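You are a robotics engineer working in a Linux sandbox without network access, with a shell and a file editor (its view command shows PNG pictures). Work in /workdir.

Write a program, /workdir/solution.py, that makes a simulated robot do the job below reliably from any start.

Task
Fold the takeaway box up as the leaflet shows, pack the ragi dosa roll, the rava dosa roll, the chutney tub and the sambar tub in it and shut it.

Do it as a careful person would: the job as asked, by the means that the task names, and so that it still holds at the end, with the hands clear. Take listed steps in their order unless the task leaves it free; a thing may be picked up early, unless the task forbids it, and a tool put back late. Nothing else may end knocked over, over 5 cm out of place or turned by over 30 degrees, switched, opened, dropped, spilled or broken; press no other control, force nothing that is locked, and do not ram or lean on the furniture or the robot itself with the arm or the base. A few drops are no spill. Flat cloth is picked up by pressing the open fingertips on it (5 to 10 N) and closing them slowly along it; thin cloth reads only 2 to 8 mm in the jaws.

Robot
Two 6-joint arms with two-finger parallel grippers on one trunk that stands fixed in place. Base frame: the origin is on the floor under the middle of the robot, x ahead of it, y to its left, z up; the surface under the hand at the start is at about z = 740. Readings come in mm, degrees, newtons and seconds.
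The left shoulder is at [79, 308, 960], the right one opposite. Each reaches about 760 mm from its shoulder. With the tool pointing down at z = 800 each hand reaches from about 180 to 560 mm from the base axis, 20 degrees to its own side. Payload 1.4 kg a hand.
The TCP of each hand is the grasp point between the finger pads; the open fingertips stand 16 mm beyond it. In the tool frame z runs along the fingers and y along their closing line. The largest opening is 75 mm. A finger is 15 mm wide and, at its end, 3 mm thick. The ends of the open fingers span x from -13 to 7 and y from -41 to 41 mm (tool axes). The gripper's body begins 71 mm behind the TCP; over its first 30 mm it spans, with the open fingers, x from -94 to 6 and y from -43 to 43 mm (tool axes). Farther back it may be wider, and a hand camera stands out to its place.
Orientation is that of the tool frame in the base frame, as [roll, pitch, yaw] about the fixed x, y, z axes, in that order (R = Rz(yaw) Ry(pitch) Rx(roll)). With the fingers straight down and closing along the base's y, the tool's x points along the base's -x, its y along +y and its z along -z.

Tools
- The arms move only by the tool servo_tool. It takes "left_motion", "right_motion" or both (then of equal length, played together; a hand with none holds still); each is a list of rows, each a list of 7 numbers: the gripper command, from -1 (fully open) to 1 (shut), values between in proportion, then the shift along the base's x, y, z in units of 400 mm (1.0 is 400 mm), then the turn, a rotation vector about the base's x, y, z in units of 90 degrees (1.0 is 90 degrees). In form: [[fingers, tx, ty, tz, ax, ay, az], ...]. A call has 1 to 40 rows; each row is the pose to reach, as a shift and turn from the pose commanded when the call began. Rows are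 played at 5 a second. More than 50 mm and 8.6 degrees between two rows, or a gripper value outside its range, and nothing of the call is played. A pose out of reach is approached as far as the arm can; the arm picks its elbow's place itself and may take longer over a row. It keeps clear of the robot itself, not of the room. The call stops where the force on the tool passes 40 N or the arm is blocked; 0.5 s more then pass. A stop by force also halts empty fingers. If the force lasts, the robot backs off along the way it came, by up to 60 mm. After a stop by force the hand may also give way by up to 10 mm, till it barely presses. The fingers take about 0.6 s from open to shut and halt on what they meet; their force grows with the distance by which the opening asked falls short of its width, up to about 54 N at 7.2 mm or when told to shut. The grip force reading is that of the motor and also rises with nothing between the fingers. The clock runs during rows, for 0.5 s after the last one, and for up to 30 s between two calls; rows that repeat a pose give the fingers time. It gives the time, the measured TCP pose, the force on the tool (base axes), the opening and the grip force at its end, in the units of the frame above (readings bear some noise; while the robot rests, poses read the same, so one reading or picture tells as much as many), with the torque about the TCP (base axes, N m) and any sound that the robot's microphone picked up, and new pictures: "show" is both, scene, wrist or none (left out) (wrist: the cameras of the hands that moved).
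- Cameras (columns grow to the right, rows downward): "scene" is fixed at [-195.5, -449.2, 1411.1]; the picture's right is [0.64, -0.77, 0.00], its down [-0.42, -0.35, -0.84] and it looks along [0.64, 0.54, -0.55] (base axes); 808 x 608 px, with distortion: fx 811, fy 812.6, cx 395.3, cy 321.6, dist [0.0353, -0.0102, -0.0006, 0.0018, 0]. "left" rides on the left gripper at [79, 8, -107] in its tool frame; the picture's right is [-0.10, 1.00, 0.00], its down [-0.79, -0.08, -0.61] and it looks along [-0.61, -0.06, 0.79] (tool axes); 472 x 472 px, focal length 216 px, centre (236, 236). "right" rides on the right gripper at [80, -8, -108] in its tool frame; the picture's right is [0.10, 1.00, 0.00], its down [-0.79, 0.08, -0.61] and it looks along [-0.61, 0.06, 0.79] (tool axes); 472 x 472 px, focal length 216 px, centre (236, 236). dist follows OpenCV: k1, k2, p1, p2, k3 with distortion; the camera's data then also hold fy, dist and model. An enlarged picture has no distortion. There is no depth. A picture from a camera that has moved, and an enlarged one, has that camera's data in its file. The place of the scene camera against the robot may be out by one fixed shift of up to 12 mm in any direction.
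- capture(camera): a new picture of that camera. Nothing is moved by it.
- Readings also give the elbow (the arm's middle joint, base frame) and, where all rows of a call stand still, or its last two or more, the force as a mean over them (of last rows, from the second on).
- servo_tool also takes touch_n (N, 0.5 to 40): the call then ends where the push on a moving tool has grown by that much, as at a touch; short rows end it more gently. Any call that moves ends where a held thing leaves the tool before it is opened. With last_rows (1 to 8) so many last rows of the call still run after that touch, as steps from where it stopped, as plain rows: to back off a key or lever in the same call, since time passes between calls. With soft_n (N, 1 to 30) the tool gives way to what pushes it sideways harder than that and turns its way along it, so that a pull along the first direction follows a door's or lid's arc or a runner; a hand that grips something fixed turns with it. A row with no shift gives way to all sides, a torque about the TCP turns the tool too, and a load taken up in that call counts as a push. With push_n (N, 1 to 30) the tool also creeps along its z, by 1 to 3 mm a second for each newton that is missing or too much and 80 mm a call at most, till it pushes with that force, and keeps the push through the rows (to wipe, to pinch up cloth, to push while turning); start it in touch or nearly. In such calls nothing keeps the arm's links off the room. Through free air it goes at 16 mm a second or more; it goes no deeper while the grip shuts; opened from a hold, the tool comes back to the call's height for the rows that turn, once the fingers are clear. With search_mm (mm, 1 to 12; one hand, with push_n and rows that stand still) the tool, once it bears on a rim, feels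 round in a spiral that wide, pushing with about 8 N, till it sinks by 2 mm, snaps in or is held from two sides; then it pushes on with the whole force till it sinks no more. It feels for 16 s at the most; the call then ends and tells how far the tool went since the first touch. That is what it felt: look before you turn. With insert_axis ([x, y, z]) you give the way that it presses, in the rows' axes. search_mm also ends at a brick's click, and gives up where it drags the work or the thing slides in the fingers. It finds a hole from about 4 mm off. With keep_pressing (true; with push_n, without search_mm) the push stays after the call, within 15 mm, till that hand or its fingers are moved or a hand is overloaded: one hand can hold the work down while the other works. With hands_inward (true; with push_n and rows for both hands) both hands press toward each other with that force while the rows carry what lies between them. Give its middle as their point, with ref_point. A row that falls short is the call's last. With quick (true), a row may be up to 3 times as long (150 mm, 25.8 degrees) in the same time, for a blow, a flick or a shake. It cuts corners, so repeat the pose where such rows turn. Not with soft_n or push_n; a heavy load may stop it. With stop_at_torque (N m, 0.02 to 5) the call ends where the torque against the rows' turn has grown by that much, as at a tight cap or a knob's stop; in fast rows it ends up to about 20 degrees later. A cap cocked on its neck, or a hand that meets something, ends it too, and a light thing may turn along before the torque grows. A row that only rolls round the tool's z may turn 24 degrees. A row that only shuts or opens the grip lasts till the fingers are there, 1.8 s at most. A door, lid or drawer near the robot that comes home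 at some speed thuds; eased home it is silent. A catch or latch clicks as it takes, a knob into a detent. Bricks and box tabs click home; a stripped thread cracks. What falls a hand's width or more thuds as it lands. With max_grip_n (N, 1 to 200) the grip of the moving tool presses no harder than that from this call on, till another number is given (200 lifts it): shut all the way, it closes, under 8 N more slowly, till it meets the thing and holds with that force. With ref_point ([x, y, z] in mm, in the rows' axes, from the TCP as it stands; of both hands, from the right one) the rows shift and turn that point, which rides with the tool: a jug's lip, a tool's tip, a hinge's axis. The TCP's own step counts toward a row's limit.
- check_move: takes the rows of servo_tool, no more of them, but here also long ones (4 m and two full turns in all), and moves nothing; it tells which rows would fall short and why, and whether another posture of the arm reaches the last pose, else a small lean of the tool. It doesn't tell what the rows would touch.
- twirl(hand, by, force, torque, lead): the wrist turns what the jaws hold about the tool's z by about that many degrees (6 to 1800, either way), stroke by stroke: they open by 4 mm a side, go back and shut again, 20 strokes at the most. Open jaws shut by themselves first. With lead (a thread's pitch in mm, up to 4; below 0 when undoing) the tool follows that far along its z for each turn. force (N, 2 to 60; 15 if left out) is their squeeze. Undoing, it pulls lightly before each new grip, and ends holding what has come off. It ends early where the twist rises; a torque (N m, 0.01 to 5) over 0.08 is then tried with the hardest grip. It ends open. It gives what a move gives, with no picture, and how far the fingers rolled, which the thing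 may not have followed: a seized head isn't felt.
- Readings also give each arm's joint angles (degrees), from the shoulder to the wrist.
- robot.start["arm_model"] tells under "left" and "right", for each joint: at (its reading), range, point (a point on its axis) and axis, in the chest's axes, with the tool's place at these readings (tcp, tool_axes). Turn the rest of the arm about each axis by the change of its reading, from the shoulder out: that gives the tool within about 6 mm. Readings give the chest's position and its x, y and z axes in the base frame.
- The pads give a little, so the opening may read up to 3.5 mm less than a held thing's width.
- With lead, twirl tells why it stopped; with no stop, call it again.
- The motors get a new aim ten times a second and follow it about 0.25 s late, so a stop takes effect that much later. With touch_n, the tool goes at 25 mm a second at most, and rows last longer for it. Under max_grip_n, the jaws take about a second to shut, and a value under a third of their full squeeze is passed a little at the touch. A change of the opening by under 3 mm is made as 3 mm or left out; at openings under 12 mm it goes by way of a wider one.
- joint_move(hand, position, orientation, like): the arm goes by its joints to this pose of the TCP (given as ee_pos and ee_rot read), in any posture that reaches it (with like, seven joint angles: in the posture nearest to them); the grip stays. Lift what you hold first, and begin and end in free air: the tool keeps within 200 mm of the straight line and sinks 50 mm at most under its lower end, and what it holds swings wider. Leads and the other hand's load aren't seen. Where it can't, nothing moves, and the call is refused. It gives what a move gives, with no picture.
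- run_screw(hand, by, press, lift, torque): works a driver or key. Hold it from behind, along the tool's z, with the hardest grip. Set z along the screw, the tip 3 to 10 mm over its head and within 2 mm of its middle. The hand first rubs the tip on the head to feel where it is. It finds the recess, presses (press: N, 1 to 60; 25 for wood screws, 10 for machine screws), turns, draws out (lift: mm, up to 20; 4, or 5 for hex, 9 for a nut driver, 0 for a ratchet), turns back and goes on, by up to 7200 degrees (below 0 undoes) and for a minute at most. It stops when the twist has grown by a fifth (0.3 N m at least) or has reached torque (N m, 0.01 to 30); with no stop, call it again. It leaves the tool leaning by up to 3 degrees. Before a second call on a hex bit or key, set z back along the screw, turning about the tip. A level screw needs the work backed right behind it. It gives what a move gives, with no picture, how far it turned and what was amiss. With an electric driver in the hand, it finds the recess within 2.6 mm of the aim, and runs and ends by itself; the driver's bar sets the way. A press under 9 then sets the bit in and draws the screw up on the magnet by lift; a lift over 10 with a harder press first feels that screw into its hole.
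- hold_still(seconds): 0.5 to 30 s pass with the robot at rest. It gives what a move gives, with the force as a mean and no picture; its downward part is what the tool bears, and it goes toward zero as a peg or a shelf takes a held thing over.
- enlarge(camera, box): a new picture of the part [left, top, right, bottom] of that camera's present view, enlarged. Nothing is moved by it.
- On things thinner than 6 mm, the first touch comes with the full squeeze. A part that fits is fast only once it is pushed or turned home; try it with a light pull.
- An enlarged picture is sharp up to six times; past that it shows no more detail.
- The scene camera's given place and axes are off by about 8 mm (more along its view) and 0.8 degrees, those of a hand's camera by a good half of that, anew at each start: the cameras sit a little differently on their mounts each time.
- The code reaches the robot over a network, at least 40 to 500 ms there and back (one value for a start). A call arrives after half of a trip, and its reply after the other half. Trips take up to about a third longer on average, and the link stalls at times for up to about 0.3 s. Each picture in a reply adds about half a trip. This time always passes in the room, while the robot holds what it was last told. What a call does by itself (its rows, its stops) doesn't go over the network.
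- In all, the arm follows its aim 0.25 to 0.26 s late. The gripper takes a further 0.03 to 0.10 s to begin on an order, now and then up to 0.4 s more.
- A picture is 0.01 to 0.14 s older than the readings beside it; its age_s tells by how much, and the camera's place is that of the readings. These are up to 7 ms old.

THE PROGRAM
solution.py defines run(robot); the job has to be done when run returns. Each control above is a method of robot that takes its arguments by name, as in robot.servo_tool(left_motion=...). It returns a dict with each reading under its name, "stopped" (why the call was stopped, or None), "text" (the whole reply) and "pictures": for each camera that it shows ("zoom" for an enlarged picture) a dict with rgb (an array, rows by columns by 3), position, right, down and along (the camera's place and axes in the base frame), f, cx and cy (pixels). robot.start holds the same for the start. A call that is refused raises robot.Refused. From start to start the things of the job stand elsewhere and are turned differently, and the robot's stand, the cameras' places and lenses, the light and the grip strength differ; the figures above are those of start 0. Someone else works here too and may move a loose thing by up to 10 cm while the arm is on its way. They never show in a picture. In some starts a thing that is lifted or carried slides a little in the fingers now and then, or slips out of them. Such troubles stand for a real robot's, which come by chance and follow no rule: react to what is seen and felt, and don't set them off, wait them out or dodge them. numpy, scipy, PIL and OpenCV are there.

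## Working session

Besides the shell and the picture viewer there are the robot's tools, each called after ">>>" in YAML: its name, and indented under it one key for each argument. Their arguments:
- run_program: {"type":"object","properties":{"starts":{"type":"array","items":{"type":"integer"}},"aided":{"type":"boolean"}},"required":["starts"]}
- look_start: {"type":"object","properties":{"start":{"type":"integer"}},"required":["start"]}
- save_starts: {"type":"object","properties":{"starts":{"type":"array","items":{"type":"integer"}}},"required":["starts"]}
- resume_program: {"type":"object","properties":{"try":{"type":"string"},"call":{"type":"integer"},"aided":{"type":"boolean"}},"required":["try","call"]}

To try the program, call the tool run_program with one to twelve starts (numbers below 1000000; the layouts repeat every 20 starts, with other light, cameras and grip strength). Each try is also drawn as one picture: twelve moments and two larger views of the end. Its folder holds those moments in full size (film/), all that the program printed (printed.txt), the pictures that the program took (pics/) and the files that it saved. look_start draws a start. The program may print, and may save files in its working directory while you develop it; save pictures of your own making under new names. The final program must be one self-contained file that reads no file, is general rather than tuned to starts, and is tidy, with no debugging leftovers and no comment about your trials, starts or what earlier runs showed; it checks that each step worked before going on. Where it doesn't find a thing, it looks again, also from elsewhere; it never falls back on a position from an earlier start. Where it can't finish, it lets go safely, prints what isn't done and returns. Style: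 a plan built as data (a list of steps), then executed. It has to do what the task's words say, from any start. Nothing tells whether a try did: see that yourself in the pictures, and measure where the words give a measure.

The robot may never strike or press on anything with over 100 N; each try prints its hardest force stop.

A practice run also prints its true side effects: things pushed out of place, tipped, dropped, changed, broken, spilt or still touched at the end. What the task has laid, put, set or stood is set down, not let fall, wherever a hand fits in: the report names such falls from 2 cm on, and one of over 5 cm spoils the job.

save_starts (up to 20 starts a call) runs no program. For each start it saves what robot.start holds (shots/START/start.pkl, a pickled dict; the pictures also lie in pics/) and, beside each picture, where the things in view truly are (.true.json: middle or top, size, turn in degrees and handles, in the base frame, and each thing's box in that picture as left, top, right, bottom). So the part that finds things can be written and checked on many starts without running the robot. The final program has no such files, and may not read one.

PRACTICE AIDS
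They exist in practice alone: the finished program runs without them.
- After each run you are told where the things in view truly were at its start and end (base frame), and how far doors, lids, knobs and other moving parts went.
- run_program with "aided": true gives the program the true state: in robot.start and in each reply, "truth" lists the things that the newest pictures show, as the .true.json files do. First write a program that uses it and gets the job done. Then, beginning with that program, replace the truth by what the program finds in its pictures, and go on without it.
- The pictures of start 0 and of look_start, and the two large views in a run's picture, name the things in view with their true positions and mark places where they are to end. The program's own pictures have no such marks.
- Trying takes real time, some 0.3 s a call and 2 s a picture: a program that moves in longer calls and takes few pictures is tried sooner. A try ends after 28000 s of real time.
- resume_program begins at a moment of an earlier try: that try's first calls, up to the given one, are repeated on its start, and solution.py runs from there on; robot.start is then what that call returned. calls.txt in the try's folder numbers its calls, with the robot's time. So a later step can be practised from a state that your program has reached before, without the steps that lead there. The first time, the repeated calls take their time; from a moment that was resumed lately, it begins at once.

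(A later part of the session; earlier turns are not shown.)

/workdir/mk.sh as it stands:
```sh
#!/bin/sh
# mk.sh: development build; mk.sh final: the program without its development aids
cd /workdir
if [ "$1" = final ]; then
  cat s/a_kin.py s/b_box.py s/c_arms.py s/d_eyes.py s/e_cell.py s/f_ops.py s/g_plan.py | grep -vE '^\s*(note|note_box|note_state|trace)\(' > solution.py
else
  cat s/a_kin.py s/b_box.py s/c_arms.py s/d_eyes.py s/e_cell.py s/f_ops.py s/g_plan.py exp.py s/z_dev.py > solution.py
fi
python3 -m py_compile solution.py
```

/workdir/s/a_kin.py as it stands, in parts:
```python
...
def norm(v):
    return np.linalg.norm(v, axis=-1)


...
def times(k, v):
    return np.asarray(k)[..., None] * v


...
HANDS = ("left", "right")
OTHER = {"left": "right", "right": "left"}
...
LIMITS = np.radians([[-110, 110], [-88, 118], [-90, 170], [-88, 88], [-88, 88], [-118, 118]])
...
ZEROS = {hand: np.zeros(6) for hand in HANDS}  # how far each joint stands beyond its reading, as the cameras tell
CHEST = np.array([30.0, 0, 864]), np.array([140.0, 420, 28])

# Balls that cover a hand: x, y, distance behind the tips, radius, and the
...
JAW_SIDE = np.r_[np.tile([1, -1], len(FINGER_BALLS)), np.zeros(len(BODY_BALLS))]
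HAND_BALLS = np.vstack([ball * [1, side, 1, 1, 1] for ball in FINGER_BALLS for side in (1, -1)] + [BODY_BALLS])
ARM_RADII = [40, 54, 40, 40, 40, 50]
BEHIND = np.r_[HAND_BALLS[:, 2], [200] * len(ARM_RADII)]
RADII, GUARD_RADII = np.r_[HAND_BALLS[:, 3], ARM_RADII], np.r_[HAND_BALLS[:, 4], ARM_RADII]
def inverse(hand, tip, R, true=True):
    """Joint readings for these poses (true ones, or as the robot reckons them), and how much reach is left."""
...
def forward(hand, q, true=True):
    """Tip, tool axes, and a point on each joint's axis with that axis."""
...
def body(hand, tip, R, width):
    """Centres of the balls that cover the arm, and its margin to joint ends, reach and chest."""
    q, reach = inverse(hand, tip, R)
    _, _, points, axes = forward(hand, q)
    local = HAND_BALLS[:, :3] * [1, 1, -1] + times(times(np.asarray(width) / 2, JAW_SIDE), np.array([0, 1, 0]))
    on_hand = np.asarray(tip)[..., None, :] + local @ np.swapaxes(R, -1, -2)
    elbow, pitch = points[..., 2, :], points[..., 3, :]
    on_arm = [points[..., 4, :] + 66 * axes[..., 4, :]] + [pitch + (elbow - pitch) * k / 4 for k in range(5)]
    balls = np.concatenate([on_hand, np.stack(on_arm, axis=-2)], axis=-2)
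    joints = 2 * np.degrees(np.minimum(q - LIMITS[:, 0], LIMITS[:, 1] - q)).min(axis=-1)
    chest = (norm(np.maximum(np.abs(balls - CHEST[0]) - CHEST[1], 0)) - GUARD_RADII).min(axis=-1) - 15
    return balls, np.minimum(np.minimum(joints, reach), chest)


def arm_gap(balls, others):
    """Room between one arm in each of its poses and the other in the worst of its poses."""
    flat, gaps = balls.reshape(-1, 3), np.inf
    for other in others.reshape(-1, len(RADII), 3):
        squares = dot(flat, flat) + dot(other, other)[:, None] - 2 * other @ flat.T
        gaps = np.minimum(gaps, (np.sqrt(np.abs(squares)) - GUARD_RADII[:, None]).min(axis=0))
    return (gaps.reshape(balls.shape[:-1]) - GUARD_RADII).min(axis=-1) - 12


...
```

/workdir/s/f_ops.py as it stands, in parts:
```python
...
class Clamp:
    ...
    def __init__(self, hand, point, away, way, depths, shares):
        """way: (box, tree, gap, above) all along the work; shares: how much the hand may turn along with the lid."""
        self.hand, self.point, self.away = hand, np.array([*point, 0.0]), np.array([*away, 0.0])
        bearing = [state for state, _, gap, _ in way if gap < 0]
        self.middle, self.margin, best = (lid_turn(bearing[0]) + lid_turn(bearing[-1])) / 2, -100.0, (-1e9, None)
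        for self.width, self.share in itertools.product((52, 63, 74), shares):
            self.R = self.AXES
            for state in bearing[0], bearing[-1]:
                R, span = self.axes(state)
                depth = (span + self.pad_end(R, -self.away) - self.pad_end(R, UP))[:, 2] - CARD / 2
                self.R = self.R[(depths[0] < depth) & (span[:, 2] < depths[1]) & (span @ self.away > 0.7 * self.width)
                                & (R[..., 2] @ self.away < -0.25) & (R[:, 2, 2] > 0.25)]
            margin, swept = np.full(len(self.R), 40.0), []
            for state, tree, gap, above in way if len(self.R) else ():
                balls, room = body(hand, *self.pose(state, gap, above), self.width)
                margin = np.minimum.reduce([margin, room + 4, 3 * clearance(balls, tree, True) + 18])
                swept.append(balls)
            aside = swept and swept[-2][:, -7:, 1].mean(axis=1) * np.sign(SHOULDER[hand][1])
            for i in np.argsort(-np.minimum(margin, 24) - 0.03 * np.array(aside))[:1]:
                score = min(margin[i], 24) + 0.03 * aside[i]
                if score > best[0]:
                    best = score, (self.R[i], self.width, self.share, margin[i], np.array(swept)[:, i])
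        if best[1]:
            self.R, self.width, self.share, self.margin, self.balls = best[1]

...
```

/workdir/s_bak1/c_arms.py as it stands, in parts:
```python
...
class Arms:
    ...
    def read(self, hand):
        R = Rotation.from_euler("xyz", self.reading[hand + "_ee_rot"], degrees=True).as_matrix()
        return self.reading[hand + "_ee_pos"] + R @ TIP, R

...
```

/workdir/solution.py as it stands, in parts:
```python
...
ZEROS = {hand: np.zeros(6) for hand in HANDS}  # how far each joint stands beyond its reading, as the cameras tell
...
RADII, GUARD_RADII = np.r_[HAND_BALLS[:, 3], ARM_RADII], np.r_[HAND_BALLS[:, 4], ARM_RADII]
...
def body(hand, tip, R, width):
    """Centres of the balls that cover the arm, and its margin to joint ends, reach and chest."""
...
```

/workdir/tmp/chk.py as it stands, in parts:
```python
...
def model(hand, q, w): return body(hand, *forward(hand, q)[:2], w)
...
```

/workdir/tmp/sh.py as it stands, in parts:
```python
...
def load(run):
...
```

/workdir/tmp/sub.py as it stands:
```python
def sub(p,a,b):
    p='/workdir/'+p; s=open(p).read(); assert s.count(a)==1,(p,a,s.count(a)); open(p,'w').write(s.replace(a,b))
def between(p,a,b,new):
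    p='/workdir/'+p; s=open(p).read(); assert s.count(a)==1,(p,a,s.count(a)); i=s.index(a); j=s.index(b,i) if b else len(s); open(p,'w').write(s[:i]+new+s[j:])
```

```bash
cd /workdir; cat s/z_dev.py; cat tmp/chk.py; echo ------; cat tmp/short.py; echo -----; cat tmp/wz.py; echo ----; cat tmp/fz.py; ls runs | tail -30; nproc
```

```text
# development aids (not part of the final program)
import pickle
np.set_printoptions(precision=1, suppress=True, linewidth=200)
TRUTH, FRESH, SHOTS, LOG, DETAIL, CELLS = {}, set(), [], [], [], []
AB = lambda n: "".join(w[0] for w in n.split())


def absorb(reply):
    if "truth" in reply:
        FRESH.clear()
    for t in reply.get("truth", []):
        n = t["name"].replace("takeaway box ", ""); TRUTH[n] = t; FRESH.add(n)


def note(*words, quiet=False, same_line=False):
    f = lambda w: f"{w:.0f}" if isinstance(w, float) and abs(w) > 1 else {AB(k): round(v) for k, v in w.items()} if isinstance(w, dict) else w
    line = " ".join(str(f(w)) for w in words)
    DETAIL.append(f"[{len(LOG) + len(SHOTS)} t={CELLS[-1].arms.reading['t']:.0f}] " + line)
    if not quiet:
        print(line, end=" | " if same_line else "\n")


def true_angles():
    return " ".join(f"{AB(n)}={t['now']:.0f}" for n, t in sorted(TRUTH.items()) if n in FRESH and "now" in t and abs(t["now"]) > 1.6)


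def note_box(tag, cell, views, box=None):
    box, b = box or cell.box, TRUTH.get("takeaway box")
    miss = np.r_[box.origin[:2] - b["centre"][:2], wrap(box.yaw - b["yaw"])] if b else ""
    parts = [f"{AB(n)}={a:.0f}" + (f"({TRUTH[n]['now']:.0f})" if n in FRESH and abs(TRUTH[n]["now"] - a) > 3 else "")
             for n, a in box.angles.items() if n != "base" and (abs(a) > 3 or n in FRESH and abs(TRUTH[n]["now"]) > 3)]
    note(tag, box.place.round(), miss, [round(float(fits(box, v)), 2) for v in views], *([views[0].error] if tag == "confirm" else []), *parts, quiet=True)
    SHOTS[-1]["fit"] = (box.place, box.angles)


def trace(lane, finger):
    note("   lane %.0f,%.0f F%.0f,%.0f" % (*lane.where(finger), *lane.felt(finger)), true_angles(), quiet=True)


_play, _picture, _init = Arms.play, Cell.picture, Cell.__init__
def _logged(self, rows, *a):
    reading = self.reading
    try:
        return _play(self, rows, *a)
    finally:
        absorb(self.reading)
        LOG.append((rows, {k: v for k, v in self.reading.items() if k not in ("pictures", "text")}))
def _shot(cell, hand):
    out = _picture(cell, hand)
    SHOTS.append(dict(n=len(LOG) + len(SHOTS), args=({k: v for k, v in out[0].items() if k != "rgb"}, *out[1:]), lens=dict(cell.cameras), known=dict(TRUTH), fresh=set(FRESH), zeros={h: z.copy() for h, z in ZEROS.items()},
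                      box=cell.box and (cell.box.place, cell.box.angles), packed=dict(cell.packed)))
    return out
class Spy:
    def __init__(self, robot): self.robot = robot
    def __getattr__(self, name): return getattr(self.robot, name)
    def capture(self, **k):
        reply = self.robot.capture(**k); absorb(reply); return reply
def _made(cell, robot):
    _init(cell, Spy(robot)); CELLS.append(cell); absorb(robot.start)
Arms.play, Cell.picture, Cell.__init__ = _logged, _shot, _made


def state(cell):
    return dict(box=cell.box and (cell.box.place, cell.box.angles), things={n: (*t.foot[:2], t.yaw, t.foot[2]) for n, t in cell.things.items()}, packed=dict(cell.packed),
                fixtures=cell.fixtures, table_edge=cell.table_edge, mirrored=cell.mirrored, cameras=dict(cell.cameras), zeros={h: z.copy() for h, z in ZEROS.items()})
def restore(cell, s):
    cell.box = Box(*s["box"][0], TABLE, s["box"][1]); cell.things = {n: Thing(n, *t) for n, t in s["things"].items()}
    cell.packed, cell.fixtures, cell.table_edge, cell.cameras = dict(s["packed"]), s["fixtures"], s["table_edge"], s["cameras"]
    cell.mirrored = s["mirrored"]
    for h in HANDS: ZEROS[h][:] = s["zeros"][h]
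STATES = []
def note_state(cell, tag):
    STATES.append((len(LOG) + len(SHOTS), tag, state(cell)))


_run = run
def run(robot):
    try:
        _run(robot)
    finally:
        pickle.dump(LOG, open("log.pkl", "wb")); pickle.dump(SHOTS, open("shots.pkl", "wb")); pickle.dump(STATES, open("states.pkl", "wb"))
        open("detail.txt", "w").write("\n".join(DETAIL) + "\n")
import sys,pickle,re,numpy as np
sys.path.insert(0,'/workdir')
from solution import *
np.set_printoptions(precision=0,suppress=True,linewidth=200)
for h in HANDS: ZEROS[h][:]=0
C=pickle.load(open('runs/077_start34/checks.pkl','rb'))
def model(hand, q, w): return body(hand, *forward(hand, q)[:2], w)
def first(text,h):
    m=re.search(h+r" hand would fall short: row ([\d, ]+)",text)
    return m and [int(x) for x in re.findall(r"\d+",m.group(1))]
B=[];A=[]
for kind,h,line,w,qo,wo,text in C:
    rows=first(text,h)
    if rows and rows[0]<=9 or (OTHER[h]+" hand would") in text: continue
    i=rows[0]-9 if rows else None
    (B if kind=='body' else A).append((h,line,w,qo,wo,i,text))
if __name__=='__main__':
    res=[]
    for h,line,w,_,_,i,text in B:
        balls,m=model(h,line,w)
        ch=(norm(np.maximum(np.abs(balls - CHEST[0]) - CHEST[1], 0)) - GUARD_RADII)-15
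        if i is not None: b=ch[i].argmin(); res.append((ch[i].min(),b,*(balls[i,b]*[1,np.sign(SHOULDER[h][1]),1])))
    res=np.array(res); print(len(B),len(res),np.percentile(res[:,0],[0,10,50,75,90,95,100]))
    print(res[np.argsort(-res[:,0])][:22])
    res=[]
    for h,line,w,qo,wo,i,text in A:
        balls,m=model(h,line,w); ob=model(OTHER[h],qo,wo)[0]
        pts=forward(OTHER[h],qo)[2]; upper=np.linspace(pts[1],pts[2],21)
        if i is not None and 'other arm' in text:
            g=arm_gap(balls,ob); D=norm(balls[i][:,None]-upper)-GUARD_RADII[:,None]; b,k=np.unravel_index(D.argmin(),D.shape)
            res.append((g[i],D.min(),b,k))
    res=np.array(res); print(len(A),len(res),np.percentile(res[:,0],[0,10,50,75,90,95,100]))
    print(res[np.argsort(-res[:,0])][:30].T)
------
import sys,pickle,glob,numpy as np
sys.path.insert(0,'/workdir')
import solution as S
from solution import *
np.set_printoptions(precision=1,suppress=True,linewidth=200)
d=glob.glob('runs/'+sys.argv[1]+'*')[0]
t0,t1=float(sys.argv[2]),float(sys.argv[3])
L=pickle.load(open(d+'/log.pkl','rb')); SH=pickle.load(open(d+'/shots.pkl','rb'))
for h in HANDS: ZEROS[h][:]=SH[-1]['zeros'][h]
print({h:np.degrees(ZEROS[h]) for h in HANDS})
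def q_of(r,hand):
    R = Rotation.from_euler("xyz", r[hand + "_ee_rot"], degrees=True).as_matrix()
    return inverse(hand, r[hand + "_ee_pos"] + R @ TIP, R, true=False)[0]
for rows,r in L:
    if not t0<=r['t']<=t1: continue
    for hand,way in rows.items():
        tips,R,w=map(np.array,zip(*way))
        balls,m=body(hand,tips,R,w)
        q,reach=inverse(hand,tips,R)
        joints = np.degrees(np.minimum(q - LIMITS[:, 0], LIMITS[:, 1] - q))
        chest = (norm(np.maximum(np.abs(balls - CHEST[0]) - CHEST[1], 0)) - GUARD_RADII)
        o=OTHER[hand]; ob=body(o,*forward(o,q_of(r,o))[:2],r[o+'_width'])[0]
        gap=arm_gap(balls,ob)
        end=forward(hand,q_of(r,hand))
        print(f"t={r['t']:.1f} {hand} n={len(way)} miss={end[0]-tips[-1]} ang={angle_between(end[1],R[-1]):.1f} joint {joints.min():.0f} (j{joints.min(0).argmin()+1}) reach {reach.min():.0f} chest {chest.min():.0f} ball {chest.min(0).argmin()} gap {gap.min():.0f} end q {np.degrees(q[-1])}", r['stopped'] or '')
        if len(sys.argv)>4: print('   chest',chest.min(1),'\n   gap',gap,'\n   nearest row',norm(tips-end[0]).argmin())
-----
"""wz.py RUN t0 t1 : world tips, commands, box"""
import sys; sys.path.insert(0,'/workdir/tmp')
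from sh import *
run,t0,t1=sys.argv[1],float(sys.argv[2]),float(sys.argv[3])
L=pickle.load(open(f'runs/{run}/log.pkl','rb')); S=load(run)
for h in HANDS: ZEROS[h][:]=S[-1]['zeros'][h]
for rows,r in L:
    if not t0<=r['t']<=t1: continue
    T={t['name'].replace('takeaway box ',''):t for t in r.get('truth',[])}; out=[]
    for h in rows:
        R=Rotation.from_euler('xyz',r[h+'_ee_rot'],degrees=True).as_matrix(); q=inverse(h,r[h+'_ee_pos']+R@TIP,R,true=False)[0]
        tip,R=forward(h,q)[:2]
        out.append(f"{h[0]} {tip.round().astype(int).tolist()} lag {(rows[h][-1][0]-tip).round().astype(int).tolist()} {angle_between(R,rows[h][-1][1]):.0f}deg w={r[h+'_width']:.0f} n={len(rows[h])}"+(f" q={np.degrees(q).round().astype(int).tolist()}" if len(sys.argv)>4 else ''))
    b=T.get('takeaway box')
    print('%.0f'%r['t'],*out,b and (*map(int,b['centre'][:2]),int(b['yaw']%360)),*['%s=%.0f'%(AB(n),T[n]['now']) for n in ('back wall','lid','left lid wing','right lid wing','lid flap') if n in T],r['stopped'] or '',r.get('heard') or '')
----
"""fz.py RUN t0 t1 : fingertips in the true lid frame (w inward from the wing's hinge, s along, d depth)"""
import sys; sys.path.insert(0,'/workdir/tmp')
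from sh import *
run,t0,t1=sys.argv[1],float(sys.argv[2]),float(sys.argv[3])
L=pickle.load(open(f'runs/{run}/log.pkl','rb')); S=load(run)
for h in HANDS: ZEROS[h][:]=S[-1]['zeros'][h]
T={}
for rows,r in L:
    for t in r.get('truth',[]): T[t['name'].replace('takeaway box ','')]=t
    if not t0<=r['t']<=t1: continue
    b=T['takeaway box']; box=Box(*b['centre'][:2],b['yaw'],740,{n:T[n]['now'] for n in NAMES if n in T and 'now' in T[n]})
    sh,ax=box.frame('lid'); out=[]
    for h in HANDS:
        R=Rotation.from_euler('xyz',r[h+'_ee_rot'],degrees=True).as_matrix(); q=inverse(h,r[h+'_ee_pos']+R@TIP,R,true=False)[0]
        tip,R=forward(h,q)[:2]; u,v,d=(tip-sh)@ax
        if abs(u)<200:
            out.append(f"{h[0]} u={u:.0f} s={v-LID_V:.0f} d={d:.0f} z={tip[2]-740:.0f} Z={np.round(R[:,2]@ax,2).tolist()} X={np.round(R[:,0]@ax,1).tolist()}")
            if h in rows: out.append('cmd %.0f,%.0f,%.0f'%tuple((rows[h][-1][0]-sh)@ax-[0,LID_V,0]))
    print('%.0f'%r['t'],*out,*['%s=%.0f'%(AB(n),box.angles[n]) for n in ('back wall','lid','left lid wing','right lid wing','lid flap')],r['stopped'] or '')
068_start8
069_start13
069_start4
069_start5
070_start5
071_start5
072_start0
072_start10
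072_start12
072_start15
072_start17
072_start5
072_start6
072_start8
073_start6
074_start21
074_start22
074_start23
074_start24
074_start27
074_start29
074_start31
074_start33
074_start34
074_start36
074_start38
074_start39
075_start34
076_start34
077_start34
2
```

```bash
cd /workdir; cat tmp/dry.sh; cat tmp/mkexp.sh; cat tmp/rolls.py
```

```text
#!/bin/bash
# dry.sh N... : dry runs on two cores
cd /workdir; export OMP_NUM_THREADS=1 OPENBLAS_NUM_THREADS=1
printf "%s\n" "$@" | xargs -P2 -I{} sh -c 'python3 tmp/fake.py {} > tmp/dry{}.txt 2>&1'
for i in "$@"; do grep -v "^peak" tmp/dry$i.txt | sed 's/ *LOW MARGIN \(.\)[a-z]* \(-[0-9]*\) \[[^]]*\]//g; s/Not done:.*//; s/The box is folded, packed and shut./OK/' | tr '\n' ' ' | cut -c1-650; echo; done
#!/bin/sh
# mkexp.sh RUN CALL FIRST_STEP [N_STEPS] : exp.py that goes on from a saved state
cat > /workdir/exp.py <<E


def run(robot):
    cell = Cell(robot)
    restore(cell, [s for n, _, s in pickle.load(open("/workdir/runs/$1/states.pkl", "rb")) if n == $2][0])
    try:
        for step in PLAN[$3:][:${4:-99}]:
            carry_out(cell, step)
    except Trouble as trouble:
        print("stopped", trouble)
        cell.retreat()
E
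/workdir/mk.sh
import sys; sys.path.insert(0,'/workdir/tmp')
from sh import *
import re
np.set_printoptions(precision=2,suppress=True,linewidth=200)
def maps(name,vs):
    size,height,marks=LOOKS[name]
    layers=[(from_above(vs,lambda v:v.like(c),TABLE+height),stencil(size[1]*0.6+25,sh)) for c,w,sh in marks]
    band=cv2.filter2D(layers[0][0],-1,layers[0][1],borderType=cv2.BORDER_CONSTANT)
    bodyy=np.max([cv2.filter2D(layers[1][0],-1,cv2.warpAffine(layers[1][1],cv2.getRotationMatrix2D((len(layers[1][1])//2,)*2,float(y),1),layers[1][1].shape),borderType=cv2.BORDER_CONSTANT) for y in range(0,180,8)],axis=0)
    return band,bodyy
out=[]
for run in sys.argv[1:]:
    S=load(run); lines=open(f'runs/{run}/detail.txt').read().split('\n')
    seen=set()
    for l in lines:
        m=re.match(r'\[(\d+) t=\d+\] spot (ragi|rava)',l)
        if not m or (m[1],m[2]) in seen: continue
        seen.add((m[1],m[2])); n=int(m[1]); name=m[2]+' dosa roll'
        if n<60: sel=[s for s in S if s['n']<=n]
        elif any(x.startswith(f'[{n} ') and '] survey' in x for x in lines): sel=[s for s in S if s['n']<=n][-2:]
        else: sel=[s for s in S if s['n']<=n][-1:]
        if n>60 and not any('arrange ragi' in x for x in lines[:lines.index(l)]) and len(seen)>6: continue
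        if name not in sel[-1]['known']: continue
        vs=[view(S,s) for s in sel]
        band,bd=maps(name,vs); c=np.array(sel[-1]['known'][name]['centre'][:2]); near=norm(GRID-c)<22
        tot=0.3*band+0.7*bd
        i=np.argmax(np.where(near,tot,-9)); j=np.argmax(np.where(norm(GRID-c)>50,tot,-9))
        geo=np.sqrt(band.clip(0)*bd.clip(0)); k=np.argmax(np.where(norm(GRID-c)>50,geo,-9))
        out.append((run[-2:],n,m[2],len(sel),name in sel[-1]['fresh'],band.flat[i],bd.flat[i],band.flat[j],bd.flat[j],band.flat[k],bd.flat[k],GRID.reshape(-1,2)[k]))
pickle.dump(out,open('tmp/rolls_%s.pkl'%sys.argv[1],'wb'))
```

```bash
cd /workdir; cp -r s s_bak5; cat tmp/sub.py; python3 - <<'E'
import sys; sys.path.insert(0,'tmp')
from sub import *
p='s/a_kin.py'
sub(p,'''CHEST = np.array([30.0, 0, 864]), np.array([140.0, 420, 28])
''','''TRUNK = np.array([[(30, 0, 864), (140, 420, 28)], [(30, 0, 790), (128, 150, 60)]])  # chest and stand: middle, half size
BARRED = {hand: [] for hand in HANDS}  # postures that the robot has declined to take in the present step
''')
sub(p,'ARM_RADII = [40, 54, 40, 40, 40, 50]','ARM_RADII = [40, 54, 40, 40, 40, 50, 36, 36, 36]')
between(p,'''    """Centres of the balls that cover the arm''','''def arm_gap''','''    """Centres of the balls that cover the arm, and its margin to joint ends, reach, trunk and its own shoulder."""
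    q, reach = inverse(hand, tip, R)
    _, _, points, axes = forward(hand, q)
    local = HAND_BALLS[:, :3] * [1, 1, -1] + times(times(np.asarray(width) / 2, JAW_SIDE), np.array([0, 1, 0]))
    on_hand = np.asarray(tip)[..., None, :] + local @ np.swapaxes(R, -1, -2)
    shoulder, elbow, pitch = (points[..., joint, :] for joint in (1, 2, 3))
    on_arm = [points[..., 4, :] + 66 * axes[..., 4, :], *(pitch + (elbow - pitch) * k / 4 for k in range(5)),
              *(shoulder + (elbow - shoulder) * k for k in (0.85, 0.68, 0.5))]
    balls = np.concatenate([on_hand, np.stack(on_arm, axis=-2)], axis=-2)
    margins = [reach, 2 * np.degrees(np.minimum(q - LIMITS[:, 0], LIMITS[:, 1] - q)).min(axis=-1),
               (norm(on_hand - shoulder[..., None, :]) - HAND_BALLS[:, 4]).min(axis=-1) - 50]
    margins += [(norm(np.maximum(np.abs(balls - middle) - half, 0)) - GUARD_RADII).min(axis=-1) - 15 for middle, half in TRUNK]
    margins += [np.degrees(norm(q - barred)) - 8 for barred in BARRED[hand]]
    return balls, np.minimum.reduce(margins)


''')
sub('s/f_ops.py','swept[-2][:, -7:, 1]','swept[-2][:, -10:-3, 1]')
E
sed -n '/def body/,/def clearance/p' s/a_kin.py; ./mk.sh; cat > tmp/chk2.py <<'E'
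from chk import *
for name,S in (('body',B),('arm',A)):
    res=[];ok=[]
    for h,line,w,qo,wo,i,text in S:
        balls,m=model(h,line,w)
        if name=='arm': m=np.minimum(m,arm_gap(balls,model(OTHER[h],qo,wo)[0]))
        if i is not None: res.append(m[i]); ok+=list(m[:max(i-1,0)])
        else: ok+=list(m)
    print(name,len(res),'margin at first short',np.percentile(res,[0,10,50,75,90,95,100]),'ok rows',np.percentile(ok,[0,2,10,50]))
E
cd tmp; python3 -c "
import os; os.chdir('/workdir'); import sys; sys.path.insert(0,'tmp'); exec(open('tmp/chk2.py').read())"; python3 -c "
import pickle; s=pickle.load(open('/workdir/tmp/shorts.pkl','rb')); print(len(s)); print(s[0])"
```

```text
def sub(p,a,b):
    p='/workdir/'+p; s=open(p).read(); assert s.count(a)==1,(p,a,s.count(a)); open(p,'w').write(s.replace(a,b))
def between(p,a,b,new):
    p='/workdir/'+p; s=open(p).read(); assert s.count(a)==1,(p,a,s.count(a)); i=s.index(a); j=s.index(b,i) if b else len(s); open(p,'w').write(s[:i]+new+s[j:])
def body(hand, tip, R, width):
    """Centres of the balls that cover the arm, and its margin to joint ends, reach, trunk and its own shoulder."""
    q, reach = inverse(hand, tip, R)
    _, _, points, axes = forward(hand, q)
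    local = HAND_BALLS[:, :3] * [1, 1, -1] + times(times(np.asarray(width) / 2, JAW_SIDE), np.array([0, 1, 0]))
    on_hand = np.asarray(tip)[..., None, :] + local @ np.swapaxes(R, -1, -2)
    shoulder, elbow, pitch = (points[..., joint, :] for joint in (1, 2, 3))
    on_arm = [points[..., 4, :] + 66 * axes[..., 4, :], *(pitch + (elbow - pitch) * k / 4 for k in range(5)),
              *(shoulder + (elbow - shoulder) * k for k in (0.85, 0.68, 0.5))]
    balls = np.concatenate([on_hand, np.stack(on_arm, axis=-2)], axis=-2)
    margins = [reach, 2 * np.degrees(np.minimum(q - LIMITS[:, 0], LIMITS[:, 1] - q)).min(axis=-1),
               (norm(on_hand - shoulder[..., None, :]) - HAND_BALLS[:, 4]).min(axis=-1) - 50]
    margins += [(norm(np.maximum(np.abs(balls - middle) - half, 0)) - GUARD_RADII).min(axis=-1) - 15 for middle, half in TRUNK]
    margins += [np.degrees(norm(q - barred)) - 8 for barred in BARRED[hand]]
    return balls, np.minimum.reduce(margins)


def arm_gap(balls, others):
    """Room between one arm in each of its poses and the other in the worst of its poses."""
    flat, gaps = balls.reshape(-1, 3), np.inf
    for other in others.reshape(-1, len(RADII), 3):
        squares = dot(flat, flat) + dot(other, other)[:, None] - 2 * other @ flat.T
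        gaps = np.minimum(gaps, (np.sqrt(np.abs(squares)) - GUARD_RADII[:, None]).min(axis=0))
    return (gaps.reshape(balls.shape[:-1]) - GUARD_RADII).min(axis=-1) - 12


def clearance(balls, tree, skip_fingertips=False):
body 113 margin at first short [-41. -36. -19. -11.  -6.  -1.  27.] ok rows [-41. -37. -22.  12.]
arm 106 margin at first short [-34. -23. -12.  -6.  -1.   1.   6.] ok rows [-42. -21.  -7.  18.]
13
('074_start24', 1537.9, 'left', array([[ 0.27939734,  0.13630811,  1.94325573,  1.07725557, -0.02013721,
         0.38099551],
       [ 0.18062289,  0.15419206,  1.92402947,  1.05413348, -0.03140677,
         0.39608714],
       [ 0.08184844,  0.17207601,  1.9048032 ,  1.03101139, -0.04267633,
         0.41117877],
       [-0.00794652,  0.18833414,  1.88732477,  1.00999131, -0.05292139,
         0.42489843],
       [-0.10672097,  0.20621809,  1.8680985 ,  0.98686922, -0.06419095,
         0.43999005],
       [-0.19651593,  0.22247623,  1.85062007,  0.96584914, -0.074436  ,
         0.45370971],
       [-0.29529038,  0.24036018,  1.8313938 ,  0.94272705, -0.08570556,
         0.46880134],
       [-0.38508533,  0.25661832,  1.81391538,  0.92170697, -0.09595062,
         0.482521  ],
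       [-0.48385978,  0.27450227,  1.79468911,  0.89858488, -0.10722018,
         0.49761262],
       [-0.57365474,  0.2907604 ,  1.77721068,  0.8775648 , -0.11746524,
         0.51133228],
       [-0.67242919,  0.30864435,  1.75798441,  0.85444271, -0.1287348 ,
         0.52642391],
       [-0.76222414,  0.32490249,  1.74050598,  0.83342263, -0.13897985,
         0.54014357],
       [-0.8609986 ,  0.34278644,  1.72127971,  0.81030054, -0.15024942,
         0.55523519],
       [-0.95079355,  0.35904457,  1.70380129,  0.78928046, -0.16049447,
         0.56895485],
       [-0.96875254,  0.3622962 ,  1.7003056 ,  0.78507645, -0.16254348,
         0.57169878]]), array([52, 52, 52, 52, 52, 52, 52, 52, 52, 52, 52, 52, 52, 52, 52]), array([0.42062422, 1.20808998, 1.04332154, 0.94163296, 0.3397343 ,
       1.45537475]), 0)
```

```bash
cd /workdir; grep -rh "out of reach" runs/07[4-7]*/ --include=*.txt | cut -c1-400 | sort | uniq -c | sort -rn | head -12; grep -rh "out of reach" runs/0[0-6]*/ --include=*.txt | cut -c1-300 | head -12; ls runs/074_start24; sed -n 1,5p runs/074_start24/calls.txt | cut -c1-300
```

```text
 t=7 l:[386.1  -2.3 897. ] e[-1.4  7.7 -3. ] F[ 4. -2.  0.] w75 | left hand out of reach, approached as far as the arm can: row 14 (row 14: joint 6 at its end (1 is at the shoulder); short by 7.0 mm and 5.0 degrees)
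 t=9 l:[376.4  -1.8 898.1] e[26.4  8.2 -1.9] F[ 1. -0. -0.] w0 | left hand out of reach, approached as far as the arm can: row 1 (row 1: joint 6 at its end (1 is at the shoulder); short by 10.0 mm and 0.0 degrees)
 t=37 l:[410.5 232.  773.2] e[-9.4  0.1 -5.5] F[-4.  1.  2.] w0 box[448  62 741],154,0 rfe=19 | left hand out of reach, approached as far as the arm can: row 1 (row 1: joint 4 at its end (1 is at the shoulder); short by 5.0 mm and 5.0 degrees)
 t=40 l:[410.6 232.5 773.4] e[-28.8  16.3 -61.5] F[ 0.  0. -1.] w49 box[448  62 741],154,0 rfe=19 | left hand out of reach, approached as far as the arm can: row 1 (row 1: joint 4 at its end (1 is at the shoulder); short by 22.0 mm and 0.0 degrees)
 t=60 l:[306.2 154.3 759.7] e[-29.2  17.2  16.7] F[-1. -0.  4.] w0 box[446  59 741],149,0 rfe=65 rs=22 | left hand out of reach, approached as far as the arm can: row 18 (row 18: the arm would meet the robot's body; short by 17.0 mm and 0.0 degrees)
 t=40 l:[495.8 102.1 834.1] e[-17.4  24.5   8.9] F[-0. -0.  1.] w60 r:[373.3 -50.1 825. ] e[ -1.6 -18.7   3. ] F[-4. -1.  1.] w0 box[384  43 741],173,0  | left hand out of reach, approached as far as the arm can: row 15 (row 15: joint 4 at its end (1 is at the shoulder); short by 11.0 mm and 3.0 deg
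 t=48 l:[500.7  75.6 742.7] e[ 89.3 -26.3 -11.8] F[2. 2. 6.] w61 r:[373.9 -38.  738.7] e[-40.   26.4  24.4] F[-3.  0. 22.] w0 box[384  43 741],173,0  | left hand out of reach, approached as far as the arm can: row 11 (row 11: joint 4 at its end (1 is at the shoulder); short by 6.0 mm and 2.0 degrees
 t=49 l:[495.   77.5 741.9] e[ 80.2 -23.7 -29.1] F[10. -1.  9.] w61 r:[373.9 -38.3 738. ] e[-36.1  26.1  24.1] F[-4. -1. 26.] w0 box[384  43 741],173,0  | left hand out of reach, approached as far as the arm can: row 2 (row 2: joint 4 at its end (1 is at the shoulder); short by 6.0 mm and 2.0 degree
 t=50 l:[495.   77.5 742.2] e[ 74.  -26.3 -32.9] F[5. 0. 9.] w61 r:[374.2 -38.7 737.4] e[-25.1  25.8  24.6] F[-7. -3. 30.] w0 box[384  43 741],173,0  | left hand out of reach, approached as far as the arm can: row 2 (row 2: joint 4 at its end (1 is at the shoulder); short by 5.0 mm and 2.0 degrees)
 t=52 l:[489.8  82.3 742.4] e[ 55.5 -11.4 -46.8] F[14. -2.  3.] w61 r:[371.2 -39.3 732.3] e[-12.4  25.7  20.5] F[-8. -3. 37.] w0 box[381  44 741],175,0  | left hand out of reach, approached as far as the arm can: row 3 (row 3: joint 4 at its end (1 is at the shoulder); short by 7.0 mm and 2.0 degree
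 t=39 l:[337.5 132.6 760.1] e[ 62.4 -26.9  -5.2] F[-3.  3.  4.] w75 r:[369.5 100.8 746.1] e[-5.  21.6 28.7] F[4. 3. 5.] w0 box[375  45 741],143,0  | left hand out of reach, approached as far as the arm can: row 3 (row 3: the arm would meet the other arm; short by 8.0 mm and 3.0 degrees)
 t=62 l:[320.3 138.4 747.6] e[-64.1  37.1 -27.4] F[-13.  10.   3.] w75 r:[365.2  99.6 740.4] e[ 8.   9.2 20.1] F[ 4. -4. 26.] w0 box[375  45 741],143,0  | left hand out of reach, approached as far as the arm can: row 2 (row 2: the arm would meet the other arm; short by 5.0 mm and 0.0 degrees)
calls.txt
detail.txt
film
film.png
log.pkl
pics
printed.txt
shots.pkl
solution.py
states.pkl
1 1.4 s servo_tool
2 3.9 s servo_tool
3 4.2 s capture
4 6.2 s servo_tool
5 6.6 s capture
```

```bash
cd /workdir; python3 - <<'E'
import pickle,sys
from solution import *
np.set_printoptions(precision=0,suppress=True,linewidth=200)
for h in HANDS: ZEROS[h][:]=0
for run,t,h,q,w,qo,wo in pickle.load(open('tmp/shorts.pkl','rb')):
    balls,m=body(h,*forward(h,q)[:2],w); g=arm_gap(balls,body(OTHER[h],*forward(OTHER[h],qo)[:2],wo)[0])
    print(run,t,h,'own %.0f gap %.0f'%(m.min(),g.min()),'end own %.0f gap %.0f'%(m[-1],g[-1]))
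E
```

```text
074_start24 1537.9 left own 53 gap 30 end own 55 gap 30
074_start33 1716.8 right own 41 gap 261 end own 42 gap 270
074_start33 1718.2 right own 40 gap 274 end own 40 gap 278
074_start33 1722.3 left own 51 gap 35 end own 51 gap 35
074_start33 1770.7 left own 14 gap 25 end own 14 gap 28
074_start34 727.6 right own 2 gap 376 end own 2 gap 379
074_start34 729.1 right own -15 gap 380 end own -15 gap 385
074_start34 782.9 right own 1 gap 400 end own 1 gap 403
074_start34 784.3 right own -17 gap 404 end own -17 gap 408
074_start34 837.2 left own -3 gap 378 end own -3 gap 381
074_start34 838.2 left own -21 gap 382 end own -21 gap 387
074_start23 1712.9 right own 42 gap 292 end own 42 gap 295
074_start23 1716.1 left own 59 gap 19 end own 59 gap 19
```

```bash
cd /workdir; python3 - <<'E'
import pickle,sys
from solution import *
np.set_printoptions(precision=0,suppress=True,linewidth=200)
for h in HANDS: ZEROS[h][:]=0
for run,t,h,q,w,qo,wo in pickle.load(open('tmp/shorts.pkl','rb')):
    if run=='074_start34': continue
    balls,m=body(h,*forward(h,q)[:2],w); ob=body(OTHER[h],*forward(OTHER[h],qo)[:2],wo)[0]
    D=norm(balls[:,:,None]-ob)-GUARD_RADII[:,None]-GUARD_RADII-12
    i,a,b=np.unravel_index(D.argmin(),D.shape)
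    print(run,t,h,len(q),'row',i,'own ball',a,'other',b,'of',len(RADII),D.min(), D.min(axis=(1,2)), 'tip',forward(h,q)[0][[0,-1]].ravel(), 'other q',np.degrees(qo))
E
for r in 24:1525:1545 33:1710:1725 33:1760:1775 23:1708:1720; do IFS=: read a b c <<< $r; python3 tmp/short.py 074_start$a $b $c | cut -c1-220; done; cat runs/075_start34/printed.txt | cut -c1-600 | head -30
```

```text
074_start24 1537.9 left 15 row 14 own ball 25 other 30 of 34 30.444596451032282 [297. 269. 240. 213. 185. 160. 136. 119. 106.  79.  56.  50.  60.  36.  30.] tip [301. 382. 899. 280. -31. 887.] other q [24. 69. 60. 54. 19. 83.]
074_start33 1716.8 right 6 row 0 own ball 22 other 15 of 34 261.3926691380166 [261. 263. 265. 267. 270. 270.] tip [445.  11. 742. 444.   4. 725.] other q [ 20.   6. 113.  63.   0.  19.]
074_start33 1718.2 right 2 row 0 own ball 22 other 15 of 34 273.6202316187539 [274. 278.] tip [446.  -1. 721. 448.  -5. 717.] other q [ 20.   6. 113.  63.   0.  19.]
074_start33 1722.3 left 15 row 14 own ball 25 other 29 of 34 34.70261634665684 [264. 240. 216. 190. 168. 148. 131. 117.  99.  74.  57.  52.  61.  47.  35.] tip [298. 378. 899. 273.  -6. 893.] other q [29. 67. 59. 57.  9. 93.]
074_start33 1770.7 left 9 row 5 own ball 25 other 29 of 34 25.28645844920611 [32. 33. 30. 27. 25. 25. 27. 28. 28.] tip [280.  -7. 906. 254.  -9. 853.] other q [29. 67. 60. 57.  9. 93.]
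074_start23 1712.9 right 2 row 0 own ball 22 other 15 of 34 291.845778445408 [292. 295.] tip [450.   9. 724. 453.   4. 720.] other q [ 20.   6. 112.  60.   1.  18.]
074_start23 1716.1 left 14 row 13 own ball 25 other 30 of 34 18.811019083595482 [277. 245. 215. 183. 152. 127. 104.  81.  61.  38.  36.  45.  30.  19.] tip [315. 380. 900. 282. -46. 895.] other q [26. 68. 61. 52. 20. 84.]
{'left': array([-0.7, -0.5,  0.2, -1.6,  0.3, -0.6]), 'right': array([-1.3,  0.1,  0.1,  1.7,  2.1, -1.5])}
{'left': array([-0.1, -0.1, -0. , -1.5, -0.3,  0.9]), 'right': array([-0.4, -0.2, -0.3, -1. ,  1.2, -4.3])}
{'left': array([-0.1, -0.1, -0. , -1.5, -0.3,  0.9]), 'right': array([-0.4, -0.2, -0.3, -1. ,  1.2, -4.3])}
{'left': array([-0.1, -0.2,  0.6,  1. , -0.8,  1.9]), 'right': array([-0.8, -0. ,  0.7,  2.6,  2. ,  0.3])}
074_start24 1538 left rows from 8: left hand would fall short: row 21, 22 (row 21: the arm would meet the other arm; short by 14.0 mm and 2.0 degrees; another posture of the arm reaches the last pose)
074_start33 1771 left rows from 8: left hand would fall short: row 10, 11, 12, 13, 14, 15, 16 (row 10: the arm would meet the other arm; short by 7.0 mm and 2.0 degrees; another posture of the arm reaches the last pose)
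074_start34 728 right rows from 8: every row is in reach
074_start34 729 right rows from 8: right hand would fall short: row 11, 12 (row 11: the arm would meet the robot's body; short by 6.0 mm and 1.0 degrees; no clear posture reaches the last pose from here; it does with the tool turned by [-9.0, 12.0, -2.0] degrees about the base axes)
074_start34 838 left rows from 8: left hand would fall short: row 9, 10, 11, 12 (row 9: the arm would meet the robot's body; short by 4.0 mm and 1.0 degrees; no clear posture reaches the last pose from here; it does with the tool turned by [-10.0, 9.0, -7.0] degrees about the base axes)
074_start23 1716 left rows from 8: left hand would fall short: row 20, 21 (row 20: the arm would meet the other arm; short by 27.0 mm and 4.0 degrees; another posture of the arm reaches the last pose)Traceback (most recent call last):
  File "/workdir/tmp/short.py", line 21, in <module>
    chest = (norm(np.maximum(np.abs(balls - CHEST[0]) - CHEST[1], 0)) - GUARD_RADII)
                                            ^^^^^
NameError: name 'CHEST' is not defined
Traceback (most recent call last):
  File "/workdir/tmp/short.py", line 21, in <module>
    chest = (norm(np.maximum(np.abs(balls - CHEST[0]) - CHEST[1], 0)) - GUARD_RADII)
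                                            ^^^^^
NameError: name 'CHEST' is not defined
Traceback (most recent call last):
  File "/workdir/tmp/short.py", line 21, in <module>
    chest = (norm(np.maximum(np.abs(balls - CHEST[0]) - CHEST[1], 0)) - GUARD_RADII)
                                            ^^^^^
NameError: name 'CHEST' is not defined
Traceback (most recent call last):
  File "/workdir/tmp/short.py", line 21, in <module>
    chest = (norm(np.maximum(np.abs(balls - CHEST[0]) - CHEST[1], 0)) - GUARD_RADII)
                                            ^^^^^
NameError: name 'CHEST' is not defined
```

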